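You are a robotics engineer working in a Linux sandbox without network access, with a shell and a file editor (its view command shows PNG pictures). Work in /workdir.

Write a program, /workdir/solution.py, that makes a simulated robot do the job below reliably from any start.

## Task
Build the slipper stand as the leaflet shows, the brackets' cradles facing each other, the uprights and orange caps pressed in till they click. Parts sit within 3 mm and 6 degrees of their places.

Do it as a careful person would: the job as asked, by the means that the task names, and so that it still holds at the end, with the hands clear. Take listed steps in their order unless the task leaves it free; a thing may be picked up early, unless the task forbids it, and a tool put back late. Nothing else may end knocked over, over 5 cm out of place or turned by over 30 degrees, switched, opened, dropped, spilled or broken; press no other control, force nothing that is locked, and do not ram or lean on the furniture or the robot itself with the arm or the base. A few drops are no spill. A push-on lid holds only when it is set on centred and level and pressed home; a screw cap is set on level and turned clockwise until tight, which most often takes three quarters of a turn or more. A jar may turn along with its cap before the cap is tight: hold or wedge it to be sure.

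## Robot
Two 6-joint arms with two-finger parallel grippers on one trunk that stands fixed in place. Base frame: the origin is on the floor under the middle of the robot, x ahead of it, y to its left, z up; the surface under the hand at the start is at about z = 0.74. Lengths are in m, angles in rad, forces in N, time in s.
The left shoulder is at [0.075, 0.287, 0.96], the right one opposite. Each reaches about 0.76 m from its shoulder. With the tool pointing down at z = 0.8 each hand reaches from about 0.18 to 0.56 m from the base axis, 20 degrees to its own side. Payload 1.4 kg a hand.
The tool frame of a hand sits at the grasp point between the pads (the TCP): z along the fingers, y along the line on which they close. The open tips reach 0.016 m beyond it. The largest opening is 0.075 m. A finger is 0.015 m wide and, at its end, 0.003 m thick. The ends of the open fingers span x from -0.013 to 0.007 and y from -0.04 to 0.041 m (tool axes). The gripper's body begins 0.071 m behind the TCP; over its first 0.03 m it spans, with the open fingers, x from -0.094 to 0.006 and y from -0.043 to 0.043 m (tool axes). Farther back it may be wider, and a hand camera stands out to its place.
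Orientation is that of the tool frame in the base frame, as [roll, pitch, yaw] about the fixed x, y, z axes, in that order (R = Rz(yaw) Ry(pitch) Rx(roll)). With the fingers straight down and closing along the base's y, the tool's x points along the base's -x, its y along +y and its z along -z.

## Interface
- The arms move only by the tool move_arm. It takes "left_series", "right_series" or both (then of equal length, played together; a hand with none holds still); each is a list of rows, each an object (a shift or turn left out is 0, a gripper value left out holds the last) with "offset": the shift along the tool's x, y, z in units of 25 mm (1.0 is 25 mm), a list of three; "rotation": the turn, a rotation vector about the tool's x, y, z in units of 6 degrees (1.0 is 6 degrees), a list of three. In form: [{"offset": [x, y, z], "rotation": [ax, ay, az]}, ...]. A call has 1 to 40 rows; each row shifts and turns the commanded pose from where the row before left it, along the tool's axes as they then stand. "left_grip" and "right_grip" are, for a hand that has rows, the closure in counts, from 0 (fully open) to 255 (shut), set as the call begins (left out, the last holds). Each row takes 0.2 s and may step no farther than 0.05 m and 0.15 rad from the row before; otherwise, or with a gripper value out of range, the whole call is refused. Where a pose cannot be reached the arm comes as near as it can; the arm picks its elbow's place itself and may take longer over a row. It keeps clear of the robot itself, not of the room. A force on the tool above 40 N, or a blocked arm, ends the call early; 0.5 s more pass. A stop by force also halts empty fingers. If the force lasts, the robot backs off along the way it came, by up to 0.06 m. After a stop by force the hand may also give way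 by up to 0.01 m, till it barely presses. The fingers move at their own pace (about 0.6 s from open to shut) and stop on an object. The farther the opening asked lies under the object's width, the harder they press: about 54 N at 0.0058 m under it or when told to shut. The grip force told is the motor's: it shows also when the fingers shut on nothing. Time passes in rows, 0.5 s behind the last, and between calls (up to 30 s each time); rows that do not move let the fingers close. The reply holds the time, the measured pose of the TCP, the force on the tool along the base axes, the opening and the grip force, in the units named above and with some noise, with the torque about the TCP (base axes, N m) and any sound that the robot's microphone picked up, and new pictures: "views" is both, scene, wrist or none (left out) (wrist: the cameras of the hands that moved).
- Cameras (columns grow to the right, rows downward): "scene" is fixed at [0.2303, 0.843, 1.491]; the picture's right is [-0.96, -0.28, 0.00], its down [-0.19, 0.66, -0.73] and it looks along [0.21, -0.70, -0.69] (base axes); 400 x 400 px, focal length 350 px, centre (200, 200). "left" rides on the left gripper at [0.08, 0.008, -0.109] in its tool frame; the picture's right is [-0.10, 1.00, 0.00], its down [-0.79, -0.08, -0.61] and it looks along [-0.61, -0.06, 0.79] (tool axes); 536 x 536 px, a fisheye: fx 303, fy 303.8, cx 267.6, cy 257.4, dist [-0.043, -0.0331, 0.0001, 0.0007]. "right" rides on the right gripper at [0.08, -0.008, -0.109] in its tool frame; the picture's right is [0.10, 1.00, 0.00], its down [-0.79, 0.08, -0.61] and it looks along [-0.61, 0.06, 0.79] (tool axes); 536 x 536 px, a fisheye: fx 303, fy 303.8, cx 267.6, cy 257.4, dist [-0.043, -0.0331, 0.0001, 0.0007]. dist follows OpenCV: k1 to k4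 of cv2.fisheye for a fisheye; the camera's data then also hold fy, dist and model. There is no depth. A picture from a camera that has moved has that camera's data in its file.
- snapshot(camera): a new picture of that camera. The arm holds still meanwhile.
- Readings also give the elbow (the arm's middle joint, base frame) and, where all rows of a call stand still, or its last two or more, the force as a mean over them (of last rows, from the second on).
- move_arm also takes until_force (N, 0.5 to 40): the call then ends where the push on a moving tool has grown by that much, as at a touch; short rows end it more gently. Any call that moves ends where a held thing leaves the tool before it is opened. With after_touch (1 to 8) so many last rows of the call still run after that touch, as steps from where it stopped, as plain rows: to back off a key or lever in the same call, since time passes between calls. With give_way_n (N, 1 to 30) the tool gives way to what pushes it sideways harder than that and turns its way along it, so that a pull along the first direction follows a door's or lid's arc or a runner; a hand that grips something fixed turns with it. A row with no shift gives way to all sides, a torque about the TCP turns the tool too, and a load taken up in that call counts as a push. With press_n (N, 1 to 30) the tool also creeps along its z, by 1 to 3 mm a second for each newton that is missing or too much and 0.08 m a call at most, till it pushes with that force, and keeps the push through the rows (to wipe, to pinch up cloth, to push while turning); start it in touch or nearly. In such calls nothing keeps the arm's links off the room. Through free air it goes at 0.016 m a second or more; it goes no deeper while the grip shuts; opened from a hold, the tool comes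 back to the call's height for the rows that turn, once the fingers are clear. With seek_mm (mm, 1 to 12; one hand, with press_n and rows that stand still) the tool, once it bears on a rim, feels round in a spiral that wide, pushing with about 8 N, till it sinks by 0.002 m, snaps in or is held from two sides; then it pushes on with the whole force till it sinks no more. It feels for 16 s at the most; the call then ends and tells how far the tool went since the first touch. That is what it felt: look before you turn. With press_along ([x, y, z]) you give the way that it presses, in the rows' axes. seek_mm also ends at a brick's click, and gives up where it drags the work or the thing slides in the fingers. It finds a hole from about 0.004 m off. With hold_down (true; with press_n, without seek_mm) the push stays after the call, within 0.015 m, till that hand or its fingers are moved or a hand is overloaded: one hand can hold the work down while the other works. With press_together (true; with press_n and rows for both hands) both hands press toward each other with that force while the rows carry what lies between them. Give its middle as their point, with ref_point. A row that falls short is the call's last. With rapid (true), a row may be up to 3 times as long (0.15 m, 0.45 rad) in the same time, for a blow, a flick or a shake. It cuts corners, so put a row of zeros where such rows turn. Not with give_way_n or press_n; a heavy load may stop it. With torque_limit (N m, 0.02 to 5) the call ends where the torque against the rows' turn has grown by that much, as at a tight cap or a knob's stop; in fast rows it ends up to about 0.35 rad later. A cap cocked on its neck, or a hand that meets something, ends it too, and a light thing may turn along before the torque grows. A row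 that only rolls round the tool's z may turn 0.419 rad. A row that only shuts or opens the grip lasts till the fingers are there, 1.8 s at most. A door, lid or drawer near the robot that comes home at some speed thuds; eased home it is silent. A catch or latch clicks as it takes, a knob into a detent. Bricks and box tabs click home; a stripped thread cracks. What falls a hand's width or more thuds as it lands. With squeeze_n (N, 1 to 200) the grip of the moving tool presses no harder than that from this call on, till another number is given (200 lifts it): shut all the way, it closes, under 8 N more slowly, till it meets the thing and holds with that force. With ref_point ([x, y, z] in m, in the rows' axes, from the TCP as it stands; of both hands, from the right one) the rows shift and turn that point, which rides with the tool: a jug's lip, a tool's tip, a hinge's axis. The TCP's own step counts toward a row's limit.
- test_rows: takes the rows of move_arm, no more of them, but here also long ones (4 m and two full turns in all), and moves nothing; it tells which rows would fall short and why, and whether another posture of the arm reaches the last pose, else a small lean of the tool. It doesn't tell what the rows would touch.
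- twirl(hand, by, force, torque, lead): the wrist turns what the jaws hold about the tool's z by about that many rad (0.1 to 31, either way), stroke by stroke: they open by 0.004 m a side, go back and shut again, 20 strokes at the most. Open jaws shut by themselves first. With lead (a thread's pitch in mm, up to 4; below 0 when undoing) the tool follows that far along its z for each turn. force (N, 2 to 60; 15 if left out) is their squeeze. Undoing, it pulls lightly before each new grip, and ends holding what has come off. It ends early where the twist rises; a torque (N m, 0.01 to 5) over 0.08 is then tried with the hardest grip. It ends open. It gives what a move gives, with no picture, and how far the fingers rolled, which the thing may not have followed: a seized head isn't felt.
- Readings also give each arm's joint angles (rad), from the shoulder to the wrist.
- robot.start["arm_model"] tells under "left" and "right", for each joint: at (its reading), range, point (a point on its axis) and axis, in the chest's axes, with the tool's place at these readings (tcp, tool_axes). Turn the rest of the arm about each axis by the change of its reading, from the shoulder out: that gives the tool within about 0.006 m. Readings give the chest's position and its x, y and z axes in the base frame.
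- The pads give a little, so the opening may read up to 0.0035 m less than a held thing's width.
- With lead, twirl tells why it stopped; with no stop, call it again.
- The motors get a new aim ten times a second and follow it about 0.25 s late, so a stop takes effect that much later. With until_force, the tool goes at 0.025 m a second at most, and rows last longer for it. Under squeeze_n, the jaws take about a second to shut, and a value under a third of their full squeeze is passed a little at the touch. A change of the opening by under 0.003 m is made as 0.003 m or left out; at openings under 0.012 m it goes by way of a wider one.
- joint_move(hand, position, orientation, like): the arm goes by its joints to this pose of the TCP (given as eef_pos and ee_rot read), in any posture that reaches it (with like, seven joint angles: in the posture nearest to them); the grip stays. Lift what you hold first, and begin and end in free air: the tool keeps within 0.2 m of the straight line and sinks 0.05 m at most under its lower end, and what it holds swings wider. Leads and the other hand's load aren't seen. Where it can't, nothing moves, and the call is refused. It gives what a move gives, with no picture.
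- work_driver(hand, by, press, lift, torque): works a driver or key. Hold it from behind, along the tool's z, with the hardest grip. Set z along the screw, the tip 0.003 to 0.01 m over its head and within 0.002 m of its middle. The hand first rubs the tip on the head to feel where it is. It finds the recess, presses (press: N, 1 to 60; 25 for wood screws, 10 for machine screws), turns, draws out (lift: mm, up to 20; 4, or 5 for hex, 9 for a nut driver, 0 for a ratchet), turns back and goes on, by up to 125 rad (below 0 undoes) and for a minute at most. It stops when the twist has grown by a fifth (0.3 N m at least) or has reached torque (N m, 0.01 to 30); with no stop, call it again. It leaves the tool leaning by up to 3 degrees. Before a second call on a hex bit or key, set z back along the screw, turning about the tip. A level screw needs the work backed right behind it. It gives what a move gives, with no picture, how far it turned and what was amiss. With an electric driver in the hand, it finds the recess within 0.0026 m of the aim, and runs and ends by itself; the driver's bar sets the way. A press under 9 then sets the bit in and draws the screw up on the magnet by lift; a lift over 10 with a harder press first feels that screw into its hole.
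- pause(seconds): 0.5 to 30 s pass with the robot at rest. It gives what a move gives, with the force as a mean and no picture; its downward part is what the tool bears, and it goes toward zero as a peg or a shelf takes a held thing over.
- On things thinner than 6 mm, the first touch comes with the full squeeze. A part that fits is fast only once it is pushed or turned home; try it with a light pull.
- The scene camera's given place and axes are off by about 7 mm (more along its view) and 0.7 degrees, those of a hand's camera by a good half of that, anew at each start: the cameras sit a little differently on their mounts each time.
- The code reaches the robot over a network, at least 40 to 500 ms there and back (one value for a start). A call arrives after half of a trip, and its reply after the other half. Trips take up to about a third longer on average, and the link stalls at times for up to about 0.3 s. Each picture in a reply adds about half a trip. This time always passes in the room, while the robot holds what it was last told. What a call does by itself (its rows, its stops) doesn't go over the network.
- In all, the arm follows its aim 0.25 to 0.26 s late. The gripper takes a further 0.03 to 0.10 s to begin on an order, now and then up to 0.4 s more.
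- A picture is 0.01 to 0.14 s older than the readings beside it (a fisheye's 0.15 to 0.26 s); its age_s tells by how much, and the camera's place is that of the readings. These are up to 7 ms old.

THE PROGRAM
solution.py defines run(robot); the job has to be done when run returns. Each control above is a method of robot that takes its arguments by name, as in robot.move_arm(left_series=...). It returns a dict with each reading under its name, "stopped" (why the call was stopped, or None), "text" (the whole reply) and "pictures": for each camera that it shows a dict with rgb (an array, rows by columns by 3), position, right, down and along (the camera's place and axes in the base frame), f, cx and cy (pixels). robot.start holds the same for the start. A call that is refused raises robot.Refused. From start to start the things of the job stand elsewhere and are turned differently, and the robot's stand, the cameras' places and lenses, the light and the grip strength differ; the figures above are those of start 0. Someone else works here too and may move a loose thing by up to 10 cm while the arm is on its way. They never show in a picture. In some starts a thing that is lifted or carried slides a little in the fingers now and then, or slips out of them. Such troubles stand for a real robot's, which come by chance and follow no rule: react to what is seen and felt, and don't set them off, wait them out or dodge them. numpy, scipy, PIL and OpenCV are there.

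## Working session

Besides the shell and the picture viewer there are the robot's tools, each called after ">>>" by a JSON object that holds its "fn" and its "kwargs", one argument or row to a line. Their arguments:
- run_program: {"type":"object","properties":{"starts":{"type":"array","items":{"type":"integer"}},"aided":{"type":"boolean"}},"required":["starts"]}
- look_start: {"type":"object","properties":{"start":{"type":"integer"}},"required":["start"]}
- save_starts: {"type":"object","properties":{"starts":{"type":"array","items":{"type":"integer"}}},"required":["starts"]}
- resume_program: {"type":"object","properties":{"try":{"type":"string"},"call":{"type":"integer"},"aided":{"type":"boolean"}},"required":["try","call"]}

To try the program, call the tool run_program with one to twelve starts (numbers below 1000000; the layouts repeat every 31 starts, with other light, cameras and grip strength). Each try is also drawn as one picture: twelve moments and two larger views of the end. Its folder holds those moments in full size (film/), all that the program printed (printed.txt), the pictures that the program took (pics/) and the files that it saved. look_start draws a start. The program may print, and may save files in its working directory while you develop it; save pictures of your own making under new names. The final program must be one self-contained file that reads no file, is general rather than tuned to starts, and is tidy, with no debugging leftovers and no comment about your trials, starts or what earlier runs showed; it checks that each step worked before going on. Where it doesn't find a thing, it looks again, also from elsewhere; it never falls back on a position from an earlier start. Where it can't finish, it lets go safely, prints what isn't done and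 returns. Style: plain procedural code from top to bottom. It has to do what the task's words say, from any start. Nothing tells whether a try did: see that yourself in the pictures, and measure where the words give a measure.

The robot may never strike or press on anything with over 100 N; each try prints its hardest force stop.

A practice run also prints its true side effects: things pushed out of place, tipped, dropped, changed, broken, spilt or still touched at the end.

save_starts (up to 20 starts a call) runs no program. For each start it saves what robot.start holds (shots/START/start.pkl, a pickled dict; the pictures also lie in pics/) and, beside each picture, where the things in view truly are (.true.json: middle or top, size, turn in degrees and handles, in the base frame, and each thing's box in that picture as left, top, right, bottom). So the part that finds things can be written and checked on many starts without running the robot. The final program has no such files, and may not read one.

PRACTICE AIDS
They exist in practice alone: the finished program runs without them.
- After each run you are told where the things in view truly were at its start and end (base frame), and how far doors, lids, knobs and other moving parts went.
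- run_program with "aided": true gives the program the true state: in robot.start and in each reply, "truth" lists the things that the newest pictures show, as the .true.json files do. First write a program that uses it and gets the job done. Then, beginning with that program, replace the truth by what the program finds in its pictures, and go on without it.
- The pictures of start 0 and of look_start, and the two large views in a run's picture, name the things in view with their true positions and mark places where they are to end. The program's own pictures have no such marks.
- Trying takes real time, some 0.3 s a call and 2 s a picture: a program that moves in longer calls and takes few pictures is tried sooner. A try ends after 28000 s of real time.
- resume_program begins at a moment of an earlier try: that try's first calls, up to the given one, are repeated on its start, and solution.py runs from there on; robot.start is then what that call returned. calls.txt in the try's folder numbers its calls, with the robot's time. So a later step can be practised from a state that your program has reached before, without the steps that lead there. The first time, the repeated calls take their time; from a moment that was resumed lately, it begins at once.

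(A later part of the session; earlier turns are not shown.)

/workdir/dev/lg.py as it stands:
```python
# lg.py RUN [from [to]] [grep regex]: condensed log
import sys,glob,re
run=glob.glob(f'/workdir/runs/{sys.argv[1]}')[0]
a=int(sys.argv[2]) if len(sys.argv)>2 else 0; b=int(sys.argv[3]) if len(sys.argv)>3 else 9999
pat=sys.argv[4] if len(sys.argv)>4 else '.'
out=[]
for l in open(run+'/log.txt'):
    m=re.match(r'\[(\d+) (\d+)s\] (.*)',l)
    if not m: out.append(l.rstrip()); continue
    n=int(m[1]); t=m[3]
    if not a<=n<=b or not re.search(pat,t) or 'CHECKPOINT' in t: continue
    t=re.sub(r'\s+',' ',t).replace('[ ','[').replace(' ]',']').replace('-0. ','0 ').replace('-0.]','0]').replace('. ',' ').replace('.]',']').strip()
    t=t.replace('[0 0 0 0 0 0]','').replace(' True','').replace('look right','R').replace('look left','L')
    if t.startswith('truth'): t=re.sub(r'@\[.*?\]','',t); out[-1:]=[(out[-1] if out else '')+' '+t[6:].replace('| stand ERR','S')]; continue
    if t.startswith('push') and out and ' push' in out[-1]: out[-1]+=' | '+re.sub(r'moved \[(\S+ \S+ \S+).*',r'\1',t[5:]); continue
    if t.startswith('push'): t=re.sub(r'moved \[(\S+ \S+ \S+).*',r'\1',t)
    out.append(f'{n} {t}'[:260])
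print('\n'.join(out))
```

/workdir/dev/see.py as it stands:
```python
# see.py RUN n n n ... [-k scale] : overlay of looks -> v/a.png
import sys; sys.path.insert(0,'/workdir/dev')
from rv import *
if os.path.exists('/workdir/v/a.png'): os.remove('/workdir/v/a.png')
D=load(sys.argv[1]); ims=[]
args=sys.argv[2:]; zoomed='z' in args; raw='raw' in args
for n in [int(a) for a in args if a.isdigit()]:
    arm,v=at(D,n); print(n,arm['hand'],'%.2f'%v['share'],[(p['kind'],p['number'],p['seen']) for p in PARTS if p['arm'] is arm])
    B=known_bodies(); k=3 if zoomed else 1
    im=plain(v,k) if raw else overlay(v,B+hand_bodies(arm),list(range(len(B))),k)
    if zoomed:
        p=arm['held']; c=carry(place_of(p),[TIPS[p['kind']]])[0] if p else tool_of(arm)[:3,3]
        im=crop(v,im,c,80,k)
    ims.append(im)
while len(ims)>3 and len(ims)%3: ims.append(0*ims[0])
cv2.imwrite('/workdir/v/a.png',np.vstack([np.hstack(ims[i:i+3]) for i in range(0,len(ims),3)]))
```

View /workdir/v/a.png

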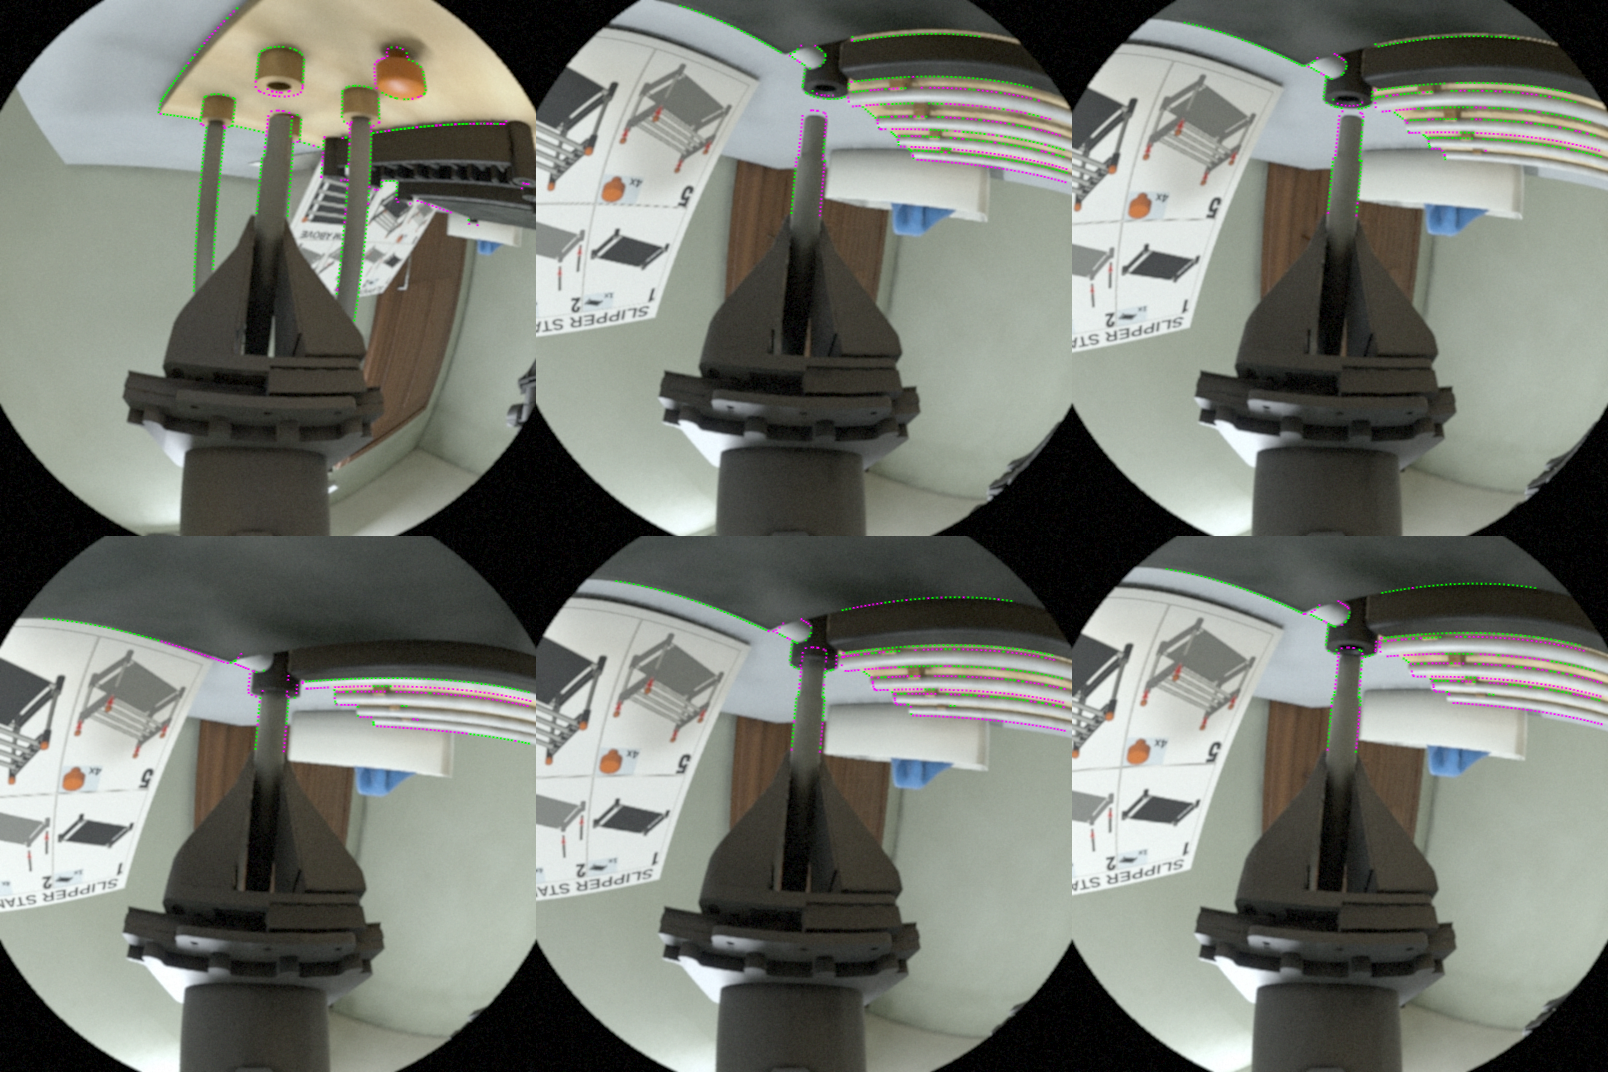

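```bash
cd /workdir; python dev/lg.py 016_start15 14 101 | cut -c1-230
```

```text
14 R 0.74 jump [0.5 0.9 -0.6] stand [0 -0.1 0]
15 travel right 6s miss [-1.6 -0.8 -3.6] q [20 28 88 64 16 -78] w 0.0295
16 R 0.73 jump [-1.3 -0.7 0.9] stand [0 -0.1 0]
16 PICK_OUT 3 cpu 19 bracket10 [35, -275, 0, 0, 0, 10, 0, -10, 0]; bracket11 [105, -457, 2, 0, -10, 0, 0, 0, 10]; cap12 [-125, -285, 19, 0, 0, 10, 0, 10, 0]; cap13 [-114, -372, 16, 0, 0, 10, 0, 10, 0]; cap14 [-49, -370, 16, 0, 0, 
16 PLAN tube2 right cost 13.5 grasp [-2 1 17 24 138 -9] to [125 150 101 0 0 70] final cpu 1
18 travel right 34s miss [2.7 0.7 6.1] q [-3 -9 141 7 7 14] w 0.0295
19 R 0.85 jump [-1.4 0.8 -2] stand [0 0.1 0] | tube2 68/94 [0.1 0.2 0 -0.1 0 0] tube2 ERR[0.1 0.2 0] y-90.0 t0 S[0.3 0.3 0]@[3
21 R 0.90 jump [-0.5 0.7 -1.2] stand [0 0.2 0] | tube2 83/107  tube2 ERR[0 0.1 0] y-90.0 t0 S[0.3 0.5 0]@[3
23 settle [1.8 -2.2 0 0.2 -0.3 -0.4] -> [1.3 -0.4 0.5 0 -0.1 -0.1] n 1
25 settle [3.3 -1.1 -5.1 0 -0.1 -0.1] -> [0.8 0.1 0.3 -0.1 -0.1 0] n 2
27 PICK w 0.0122
28 R 0.90 jump [-1.7 0 -0.6] stand [0 0.4 0] | tube2 34/59 [-0.1 0 -0.1 0 0 0] tube2 ERR[0 0.3 0.1] y-90.0 t0 S[0.3 0.9 0]@[3
30 travel right 12s miss [-2.7 0.3 -7.1] q [46 60 35 42 -3 2] w 0.0122
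31 R 0.84 jump [-1.3 -3.5 -5.5] stand [0.2 -1 0] | tube2 50/64 [-0.1 0.1 -0.1 0 0 0] tube2 ERR[0.7 1.1 -2.8] y-25.0 t1 S[0.5 -0.1 0]
33 R 0.93 jump [-0.6 -0.4 0.8] stand [0 -0.2 0] | tube2 44/59 [0.2 0 0.2 0 0 0] tube2 ERR[0.7 -0.2 -1.9] y-25.0 t1 S[0.5 -0.3 0]
37 settle [2.6 4.3 3.4 1.1 -0.6 -0.1] -> [0.1 -0.4 -4.8 -0.4 0.4 -0.1] n 4
50 lower (1.3 -1.6 -35.1) (2.6 2.0 -28.3) (0.3 0.4 -23.6) (-3.4 -4.4 -25.5) (-0.6 -2.4 -21.4) (1.1 -0.2 -17.8) (1.4 -0.4 -17.2) (1.2 0.4 -16.0) (0.4 -1.0 -13.2) (1.1 -0.3 -7.1) (1.1 -0.6 0.3) (1.4 -0.8 0.9) (1.1 -1.0 0.6) end [1.1
51 push 5 0.5 2.6 0.1
52 TEXT move_arm heard: snap
52 push 9 0.5 -0.7 -1.3
52 PRESS
52 PRESS
53 push 0 0.3 -2.3 0.8
53 PUT
54 push 0 -0.7 0.2 -0.5
57 R 0.95 jump [0 -1 -0.3] stand [-0.2 -0.2 0] | tube2 81/103 [-0.6 0.1 0 -0.1 -0.2 0] tube2 ERR[-0.2 -0.2 0] y-23.0 t0 S[0.3 -0.5 0]
57 MOVED tube2 clicked fresh
57 PLAN tube4 right cost 11.7 grasp [-1 0 33 13 150 -4] to [-65 149 101 0 0 70] final cpu 1
58 travel right 10s miss [-0.4 -2.8 0.4] q [-5 13 109 24 -2 6] w 0.0281
59 R 0.83 jump [3 0.8 -0.1] stand [-0.1 0.2 0] | tube4 69/86 [0.1 0 0.1 -0.1 0.1 0] tube4 ERR[0.1 0 0.1] y-90.0 t0 S[0.2 -0.3 0]
61 R 0.81 jump [0.6 1.2 -0.5] stand [-0.1 0.1 0] | tube4 87/102 [0.1 -0.1 0.1 0 0.1 0] tube4 ERR[0.2 -0.1 0.2] y-90.0 t0 S[0.2 -0.2 0]
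62 settle [1.1 -1.4 -1.5 0 0.2 -0.2] -> [1.1 -1.4 -1.5 0 0.2 -0.2] n 0
66 settle [2.6 -1.6 -7.3 0 0.2 -0.2] -> [-1.7 0.8 -1.8 0.3 0.4 0.1] n 4
68 PICK w 0.012
69 R 0.82 jump [0.2 0.8 0] stand [0 0.1 0] | tube4 50/67 [0 -0.1 0 0.1 0 0] tube4 ERR[-0.3 0.4 -0.4] y-91.0 t0 S[0.1 -0.1 0]
70 travel right 7s miss [-1.2 0.4 -0.7] q [62 36 69 40 -3 3] w 0.012
71 R 0.87 jump [0.5 0 1.1] stand [-0.2 0 0] | tube4 32/47 [0 0.1 0.1 -0.2 0 0.1] tube4 ERR[-1.3 -0.6 -0.8] y-22.0 t0 S[-0.1 -0.1 0]
73 R 0.86 jump [0.4 0 0] stand [0 -0.1 0] | tube4 34/48 [-0.1 0 -0.1 0.1 0 0] tube4 ERR[-1.2 -0.9 -0.2] y-24.0 t0 S[-0.1 -0.2 0]
75 settle [0.2 3.2 -2.3 0.5 -0.3 0] -> [-0.3 -0.3 0.9 -0.1 -0.1 0.5] n 2
84 lower (0.4 0.2 -23.8) (0.6 1.2 -20.4) (0.7 0.9 -16.4) (0.5 -0.0 -14.1) (1.1 0.7 -5.9) (0.9 -0.1 -2.7) (0.7 -0.5 -0.6) (0.3 -0.5 -0.6) (0.6 -0.4 -0.5) end [0.6 -0.4 -0.5 1.3 -0.8 -0.3] F [-2.1 -4.7 5.7]
85 push 5 0.6 0.9 0.1 | 9 -1.1 0.8 -0.3
86 PRESS False
87 push 13 -0.3 -1.1 -0.5 | 16 -0.7 -0.6 -0.6
89 TEXT move_arm heard: snap
89 push 19 -3 -1.3 -2.9
89 PRESS
90 push 0 5 0.3 3.1
90 PUT
91 push 0 0.3 -0.4 0
94 R 0.93 jump [0.5 -0.4 0.1] stand [0.1 0.4 -0.1] | tube4 50/65 [0.3 1 0.1 -0.2 0 -0.1] tube4 ERR[-1.1 -0.3 0.1] y-23.0 t0 S[0 -0.7 0]
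94 MOVED tube4 clicked fresh
94 PLAN tube3 right cost 10.9 grasp [0 -1 -12 -105 -125 -19] to [125 -150 101 0 0 -160] final cpu 1
96 travel right 12s miss [2.4 0.2 3.4] q [-32 40 85 66 -19 48] w 0.0281
97 R 0.74 jump [3.2 -0.7 -0.8] stand [0 0 0] | tube3 10/36  tube3 ERR[0 0 0] y-90.0 t0 S[0 -0.7 0]
97 PICK False w 0.0281
97 MOVED tube3
97 PLAN tube3 right cost 10.9 grasp [0 -1 -12 -105 -125 -19] to [125 -150 101 0 0 -160] final cpu 0
98 travel right 4s miss [0.4 -1 -3.3] q [-49 25 89 70 -12 52] w 0.0311
99 R 0.64 jump [-0.3 0.2 -0.3] stand [0 0 0]
100 travel right 4s miss [-0.6 -0.9 -2.1] q [-37 20 101 67 -20 53] w 0.0311
101 R 0.77 jump [1.4 -1.3 0.4] stand [0 0.1 0]
101 LOST tube3
101 PICK_OUT 2 cpu 1 tube3 None;
101 INSPECT tube3 [([122, -346, 75, 0, 0, -10, 0, -10, 0], 0), ([122, -347, 62, 0, 0, 10, 0, 10, 0], 0), ([115, -345, 75, -10, 0, 0, 0, 10, 0], 0)]
  File "solution.py", line 1788, in _run
    try: old(Proxy(robot))
         ~~~^^^^^^^^^^^^^^
  File "solution.py", line 1623, in run
    while steps and fit_all(steps[0]):
                    ~~~~~~~^^^^^^^^^^
  File "solution.py", line 1777, in _fit_all
    return old(kind)
  File "solution.py", line 1574, in fit_all
    move = best_move(known, seats[0])
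  File "solution.py", line 1721, in _best_move
    t = time.process_time(); m = old(parts, goal)
                                 ~~~^^^^^^^^^^^^^
  File "solution.py", line 1111, in best_move
    best = min(best, next_move(move['part'], goal, half_way_seats(move['part'])), key=lambda m: m['cost'])
                                                   ~~~~~~~~~~~~~~^^^^^^^^^^^^^^
  File "solution.py", line 1066, in half_way_seats
    for rest, spots in zip(rests + [as_it_lies] * (kind != 'tube' or as_it_lies[2, 2] < 0.5), SPOTS):
                                   ~~~~~~~~~~~~~^~~~~~~~~~~~~~~~~~~~~~~~~~~~~~~~~~~~~~~~~~~~
TypeError: can't multiply sequence by non-int of type 'numpy.bool'
```

```bash
cd /workdir && python dev/see.py 016_start15 97 99 101 173 175 177
```

```text
97 right 0.74 []
99 right 0.64 []
101 right 0.77 []
173 right 0.76 []
175 right 0.66 []
177 right 0.74 []
```

```bash
cd /workdir && ls && wc -l src/*.py && cp -r src src_v4 && cat src/8_handle.py
```

```text
__pycache__
build
dev
layouts.txt
pics
runs
shots
solution.py
src
src_v1
src_v2
src_v3
start0
v
   61 src/1_base.py
  115 src/2_shapes.py
  202 src/3_sight.py
  245 src/4_arm.py
  181 src/5_look.py
  310 src/6_plan.py
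  185 src/7_search.py
  331 src/8_handle.py
 1630 total


# ---------------------------------------------------------------- handling

SLACKS = {kind: np.r_[np.array(place) / 1000, np.array(turn) * DEG] for kind, place, turn in (
    ('tube', (0.5, 0.5, 1.5), (0.8, 0.8, 4)), ('bracket', (0.5, 0.5, 1.5), (1, 0.5, 0.25)),
    ('rod', (1, 0.6, 1.5), (0.4, 4, 0.4)), ('cap', (0.5, 0.5, 1.5), (2, 2, 5)), ('hand', (1, 1, 1), (1.5, 1.5, 2)))}
# How far above its place a part may be and yet be guided by its seat.
ENGAGED = {'tube': 0.012, 'bracket': 0.007, 'rod': 0.007, 'cap': 0.006}
TOPS = {'tube': 0.075 * Z, 'cap': 0.008 * Z}
ROD_SLOPE = 5 * DEG
TOE = np.array([0.0055, 0, 0.0143])
MOST_LEAD = 0.215


def is_held(arm):
    """Whether the part is still between the fingers; if not, it is lost."""
    part = arm['held']
    if part is not None and arm['width'] < 0.004:
        lose(part)
        arm['held'] = None
    return arm['held'] is not None


def withdraw(arm, opening):
    send(arm, [arm['aim']] * 3, opening)
    return glide(arm, backed(tool_of(arm), 0.05))


def pick(arm, part, grasp):
    """Takes a part and lifts it; says whether the hand has it."""
    width, origin = float(thickness(part['kind'], inv(grasp))), np.zeros(3)
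    part.update(fresh=False, firm=False)
    if not travel(arm, backed(part['pose'] @ grasp, 0.05), width + 0.016):
        return False
    for distance in (0.022, 0.008):
        if not look(arm, part)['sure'] or is_missing(part):
            return False
        glide(arm, backed(part['pose'] @ grasp, distance))
    settle(arm, backed(part['pose'] @ grasp, 0.006), origin, 2 * SLACKS['hand'])
    settle(arm, part['pose'] @ grasp, origin, SLACKS['hand'], 4)
    offset = untwist(inv(tool_of(arm)) @ part['pose'] @ grasp) * (1, 0, 1, 0, 1, 0)
    send(arm, [arm['aim']] * 4, 0)
    if abs(arm['width'] + 0.001 - width) > 0.004:
        withdraw(arm, width + 0.016)
        return False
    part.update(arm=arm, hold=twist(offset) @ inv(grasp), taken=twist(offset) @ inv(grasp), rides=False)
    arm['held'] = part
    glide(arm, raised(tool_of(arm), 0.04), 0.008)
    return is_held(arm)


def lower(arm, goal, tip, slack, depth):
    """Goes down to just past the goal in small steps, till the part is held up. Close over the rim it waits till it
    is centred; in the hole it lets that guide it."""
    stalls = waits = 0
    for _ in range(24):
        miss = miss_of(arm, goal, tip)
        gap = -miss[2] - depth
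        if miss[2] > 0.001 or stalls >= (4 if gap < -0.002 and -miss[2] > 0.006 else 2):
            break
        wait = depth and 0.0005 < gap < 0.005 and waits < 4 and norm(miss[:2] / slack[:2]) > 1.8
        step = miss * np.r_[[gap > -0.002] * 2, 1, 1, 1, 1]
        step[2] = 0 if wait else -0.003 if gap > -0.003 else -0.005
        if not nudge(arm, step, tip, slack if wait else np.r_[slack[:2], 0.0008, slack[3:]]):
            break
        waits += wait
        stalls = stalls + 1 if not wait and miss_of(arm, goal, tip)[2] < miss[2] + 0.001 else 0


def push(arm, force, point):
    """Bears down at a point on the tool, by commanding each joint as far on as it will give under that force.
    Says whether the arm could: too long a lead counts as a blocked arm."""
    give = jacobian(arm, arm['q'], carry(tool_of(arm), [point])[0])[2] * -force / STIFFNESS
    arm['sense'] = np.clip(give / 0.01, -1, 1)
    aim = arm['q'] + give + lag_of(arm, arm['sense'])
    lead = norm((tool_of(arm, aim) - tool_of(arm))[:3, 3])
    return lead < MOST_LEAD and aim[2] > 0.4 and send(arm, np.linspace(arm['aim'], aim, 3)[1:])


def press(arm, point, forces, stray):
    """Presses harder and harder till there is a click or the point strays; says whether it clicked."""
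    start = tool_of(arm)
    for force in forces:
        miss = miss_of(arm, start, point)
        if 'snap' in arm['heard'] or norm(miss[:2]) > stray or miss[2] > 0.03 or norm(miss[3:]) > 5 * DEG:
            break
        if not push(arm, force, point):
            break
    return 'snap' in arm['heard']


def tipped(T, short, angle):
    """A rod's pose, drawn back from the wall at its tip, with the other end raised."""
    tip, axis = carry(T, [TIPS['rod']])[0], T[:3, 2]
    return pose(tip + short * axis, angle * np.cross(axis, Z)) @ pose(-tip) @ T


def feel(part, view, rise):
    """A part that stands on a rim is higher by rise than was thought; the picture then tells how far out it is."""
    tool = tool_of(part['arm'])
    T = tried(part, raised(place_of(part), rise), pose(tool[:3, 3]), spread((2, 2, 0.2), 0.5), [view], (8, 5, 3))[1]
    part['hold'] = part['taken'] = inv(tool) @ T


def put(arm, part, seat):
    """Takes the held part to a seat and lowers it in, a rod with its tip first; says whether it went in.
    What has to click there is pressed."""
    kind, depth = part['kind'], seat['depth']
    slack = SLACKS[kind] if depth else 2 * SLACKS['hand']

    def goal(height):
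        T = tipped(seat_pose(seat), 0.005, ROD_SLOPE) if kind == 'rod' and seat['final'] else seat_pose(seat)
        return pose(aside + height * Z) @ T @ inv(part['hold'])

    def tip():
        return carry(part['hold'], [TIPS[kind]])[0]

    def height():
        return -miss_of(arm, goal(0), tip())[2]

    arm['heard'] = ''
    for attempt in range(8):
        aside = RANDOM.normal(0, 0.0004 * max(attempt - 2, 0), 3) * (1, 1, 0)
        if attempt == 0 or norm(miss_of(arm, goal(depth + 0.012), tip())[:3]) > 0.02:
            look(arm)
            seat.update(suited(arm, seat)[1])
            if not travel(arm, goal(depth + 0.02)) and is_held(arm):
                continue
            if is_held(arm) and look(arm)['sure']:
                glide(arm, goal(depth + 0.009), 0.006)
        if not is_held(arm):
            return False
        if not look(arm)['sure']:
            glide(arm, raised(tool_of(arm), 0.04))
            continue
        settle(arm, goal(depth + 0.007), tip(), slack * (3, 3, 3, 1.5, 1.5, 1.5), 4)
        lower(arm, goal(0.002 if kind == 'rod' else 0 if seat['final'] or not depth else 0.005), tip(), slack, depth)
        if not depth or not is_held(arm):
            return is_held(arm)
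        if kind != 'rod' and (seat['final'] or height() > ENGAGED[kind]):
            press(arm, tip(), (5, 9), 0.012)
            if seat['final'] and kind in TOPS and height() < ENGAGED[kind]:
                press(arm, tip(), range(13, 30, 3), 0.008)
            push(arm, 0, tip())
        if 'snap' in arm['heard'] or not is_held(arm):
            return is_held(arm)
        view = look(arm)
        if -0.008 < height() < ENGAGED[kind] and norm(miss_of(arm, goal(0), tip())[:2]) < 0.006:
            return True
        if kind in TOPS and view['sure'] and -0.004 < height() - depth < 0.015:
            feel(part, view, depth - 0.0003 - height())
        glide(arm, raised(tool_of(arm), depth + 0.008 - height()), 0.006)
    return False


def lay_down(arm, seat):
    """Slides a rod's tip up to the wall of its cradle, and lowers the other end into the cradle opposite."""
    for angle in (ROD_SLOPE, 0):
        glide(arm, raised(tipped(seat_pose(seat), -0.004, angle), 0.001) @ inv(arm['held']['hold']), 0.004)


def let_go(arm, seat):
    """Opens the fingers, draws back and looks. The part rests as its seat makes it, about where it was held."""
    part, T = arm['held'], seat_pose(seat)
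    push(arm, 0, np.zeros(3))
    off = untwist(inv(pose(T[:3, 3])) @ place_of(part) @ inv(T) @ pose(T[:3, 3]))
    if norm(off[:3]) < 0.015:
        off *= (0, 0, part['kind'] != 'rod' and off[2] > 0.002, 0, 0, 0) if seat['depth'] else (1, 1, 0, 0, 0, 1)
    part.update(pose=shifted(pose(T[:3, 3]), off) @ T, arm=None, rides=seat['rides'], clicked='snap' in arm['heard'])
    part['stops'].append(T[:3, 3])
    arm['held'] = None
    withdraw(arm, arm['width'] + 0.016)
    part['fresh'] = look(arm, part)['sure'] and not is_missing(part)


def set_aside(arm, seats):
    """Leaves the held part in one of these seats or in some other free one."""
    part = arm['held']
    for _, seat in sorted((suited(arm, s) for s in seats + half_way_seats(part)), key=first)[:3]:
        if put(arm, part, seat) or not is_held(arm):
            break
    if is_held(arm):
        let_go(arm, seat)


def make_move(move):
    """Takes a part to a seat, or, where it won't go in, sets it down elsewhere."""
    arm, part, seat = move['arm'], move['part'], move['seat']
    home = new_seat(part['pose'], DEPTHS[part['kind']] * part['firm'])
    if not pick(arm, part, move['grasp']):
        return
    if put(arm, part, seat):
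        if seat['final'] and part['kind'] == 'rod':
            lay_down(arm, seat)
        if is_held(arm):
            let_go(arm, seat)
    elif is_held(arm):
        set_aside(arm, [home])


def press_home(part):
    """Presses a part that stands in its seat down with the tips of the shut fingers, till it clicks."""
    def top():
        return pose(carry(part['pose'], [TOPS[part['kind']]])[0])

    turns, ways = aimed(*(grid(np.arange(-120, 121, 10), np.arange(10, 46, 5)) * DEG).T) @ pose(-TOE), []
    for arm in ARMS.values():
        tools = top() @ turns
        q = joints_for(arm, np.array([tools, raised(tools, 0.03)]))
        cost = strain(arm, q).sum(0) + 30 * (1 + tools[:, 2, 2]) + 20 * q[0, :, 4] ** 2 + 0.5 * arm['parked']
        cost[clearance(arm_balls(arm, q[0], 0), obstacles(arm, part))[0] < 0.003] = np.inf
        ways.append((cost.min(), arm, turns[cost.argmin()]))
    cost, arm, turn = min(ways, key=first)
    part['fresh'] = False
    if np.isinf(cost) or not travel(arm, raised(top() @ turn, 0.03)):
        return
    send(arm, [arm['aim']] * 2, 0)
    for height in (0.014, 0.007):
        if not look(arm, part)['sure'] or is_missing(part):
            return
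        glide(arm, raised(top() @ turn, height), 0.006)
    settle(arm, raised(top() @ turn, 0.006), TOE, SLACKS['hand'] * (1, 1, 2, 2, 2, 2))
    arm['heard'] = ''
    lower(arm, raised(top() @ turn, -0.004), TOE, SLACKS['hand'], 0.006)
    part['presses'] += 1
    part['clicked'] = press(arm, TOE, range(8, 37, 4), 0.0045) or part['presses'] > 3
    push(arm, 0, TOE)
    glide(arm, raised(tool_of(arm), 0.03))


# ---------------------------------------------------------------- the job

def take_stock(kind):
    """Marks as done the parts of a kind that are home; returns the seats that are still to be filled."""
    seats = []
    for seat in final_seats(kind):
        for part in (p for p in PARTS if p['kind'] == kind and not p['done']):
            if part['clicked'] if kind in TOPS else part['fresh']:
                if sits_in(part, seat, 0.02 if part['clicked'] else 0.004):
                    part.update(done=True, rides=True, firm=kind != 'rod')
                    part['pose'] = seat_pose(seat) if part['firm'] else part['pose']
        if not any(p['kind'] == kind and p['done'] and sits_in(p, seat, 0.02) for p in PARTS):
            seats.append(seat)
    return seats


def survey(kind):
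    """Looks at both ends of the stand and takes back what isn't seen in its place; says whether all is well."""
    parts = [p for p in PARTS if p['kind'] == kind]
    for y in (-0.1, 0.1) if ARMS['left']['parked'] else (0.1, -0.1):
        for view in view_of(carry(PARTS[0]['pose'], [(0, y, parts[0]['pose'][2, 3])])[0], 0.25):
            for part in parts:
                count, found = part['seen'] = tried(part, part['pose'], *leeway(part), [view], (3, 2.5))[2]
                if count > 20 and found < (0.25 if part['clicked'] else 0.55) * count:
                    part.update(done=False, fresh=False, firm=False, clicked=False)
    return all(part['done'] for part in parts)


def fit_all(kind):
    """Brings all parts of a kind home; says whether that worked."""
    for _ in range(24):
        if not take_stock(kind) and survey(kind):
            return True
        seats = take_stock(kind)
        if not seats:
            continue
        parts = [p for p in PARTS if p['kind'] == kind and not p['done']]
        known = [p for p in parts if p['pose'] is not None]
        lost = [p for p in parts if p['pose'] is None and p['searches'] < (1 if known else 2)]
        standing = [p for p in known if kind in TOPS and sits_in(p, seats[0], ENGAGED[kind])]
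        if lost:
            search(lost[0])
        elif standing:
            press_home(standing[0]) if standing[0]['fresh'] else inspect(standing[0])
        elif known:
            move = best_move(known, seats[0])
            if not move['part']['fresh']:
                inspect(move['part'])
            elif np.isfinite(move['cost']):
                make_move(move)
            else:
                inspect(known[RANDOM.integers(len(known))])
        else:
            break
    return not take_stock(kind)


def get_bearings(robot):
    """Finds the board and the parts, and lets each hand learn where it truly is."""
    for hand in ('left', 'right'):
        ARMS[hand] = new_arm(robot, hand)
    new_part('bottom', pose(STAND_X * X))
    for x, y in HOLDERS:
        new_part('tube', pose((x, y, 0.075)))
    for y in FORKS:
        new_part('rod', pose((0, y, 0.016), Y * np.pi / 2))
    for kind in ['bracket'] * 2 + ['cap'] * 4:
        new_part(kind)
    board, score = find_board(*scene_picture(robot.start))
    for arm in ARMS.values():
        arm['board'] = board
    for arm in ARMS.values():
        park(arm)
    board, score = max((board, score), find_board(*scene_picture(robot.snapshot(camera='scene'))), key=lambda b: b[1])
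    for arm in ARMS.values():
        arm['board'] = board
    for point, distance in (((0, 0.22, 0), 0.33), ((0, 0.33, 0), 0.26), ((-0.08, 0.2, 0), 0.22)):
        view_of(np.array(point), distance)
    pick_out([view for point, distance in (((0, -0.2, 0), 0.33), ((-0.08, -0.36, 0), 0.3), ((0.1, -0.33, 0), 0.3))
              for view in view_of(np.array(point), distance)])


def clear_hands():
    """Sets down what a hand still holds, and takes both arms out of the way."""
    for arm in ARMS.values():
        if is_held(arm):
            set_aside(arm, [])
        park(arm)


def run(robot):
    steps = ['tube', 'bracket', 'rod', 'cap']
    try:
        get_bearings(robot)
        while steps and fit_all(steps[0]):
            steps.pop(0)
    except robot.Refused as refusal:
        print('The robot refused a call:', refusal)
    clear_hands()
    print('Not fitted: the ' + 's, the '.join(steps) + 's.' if steps else 'The stand is built.')
```

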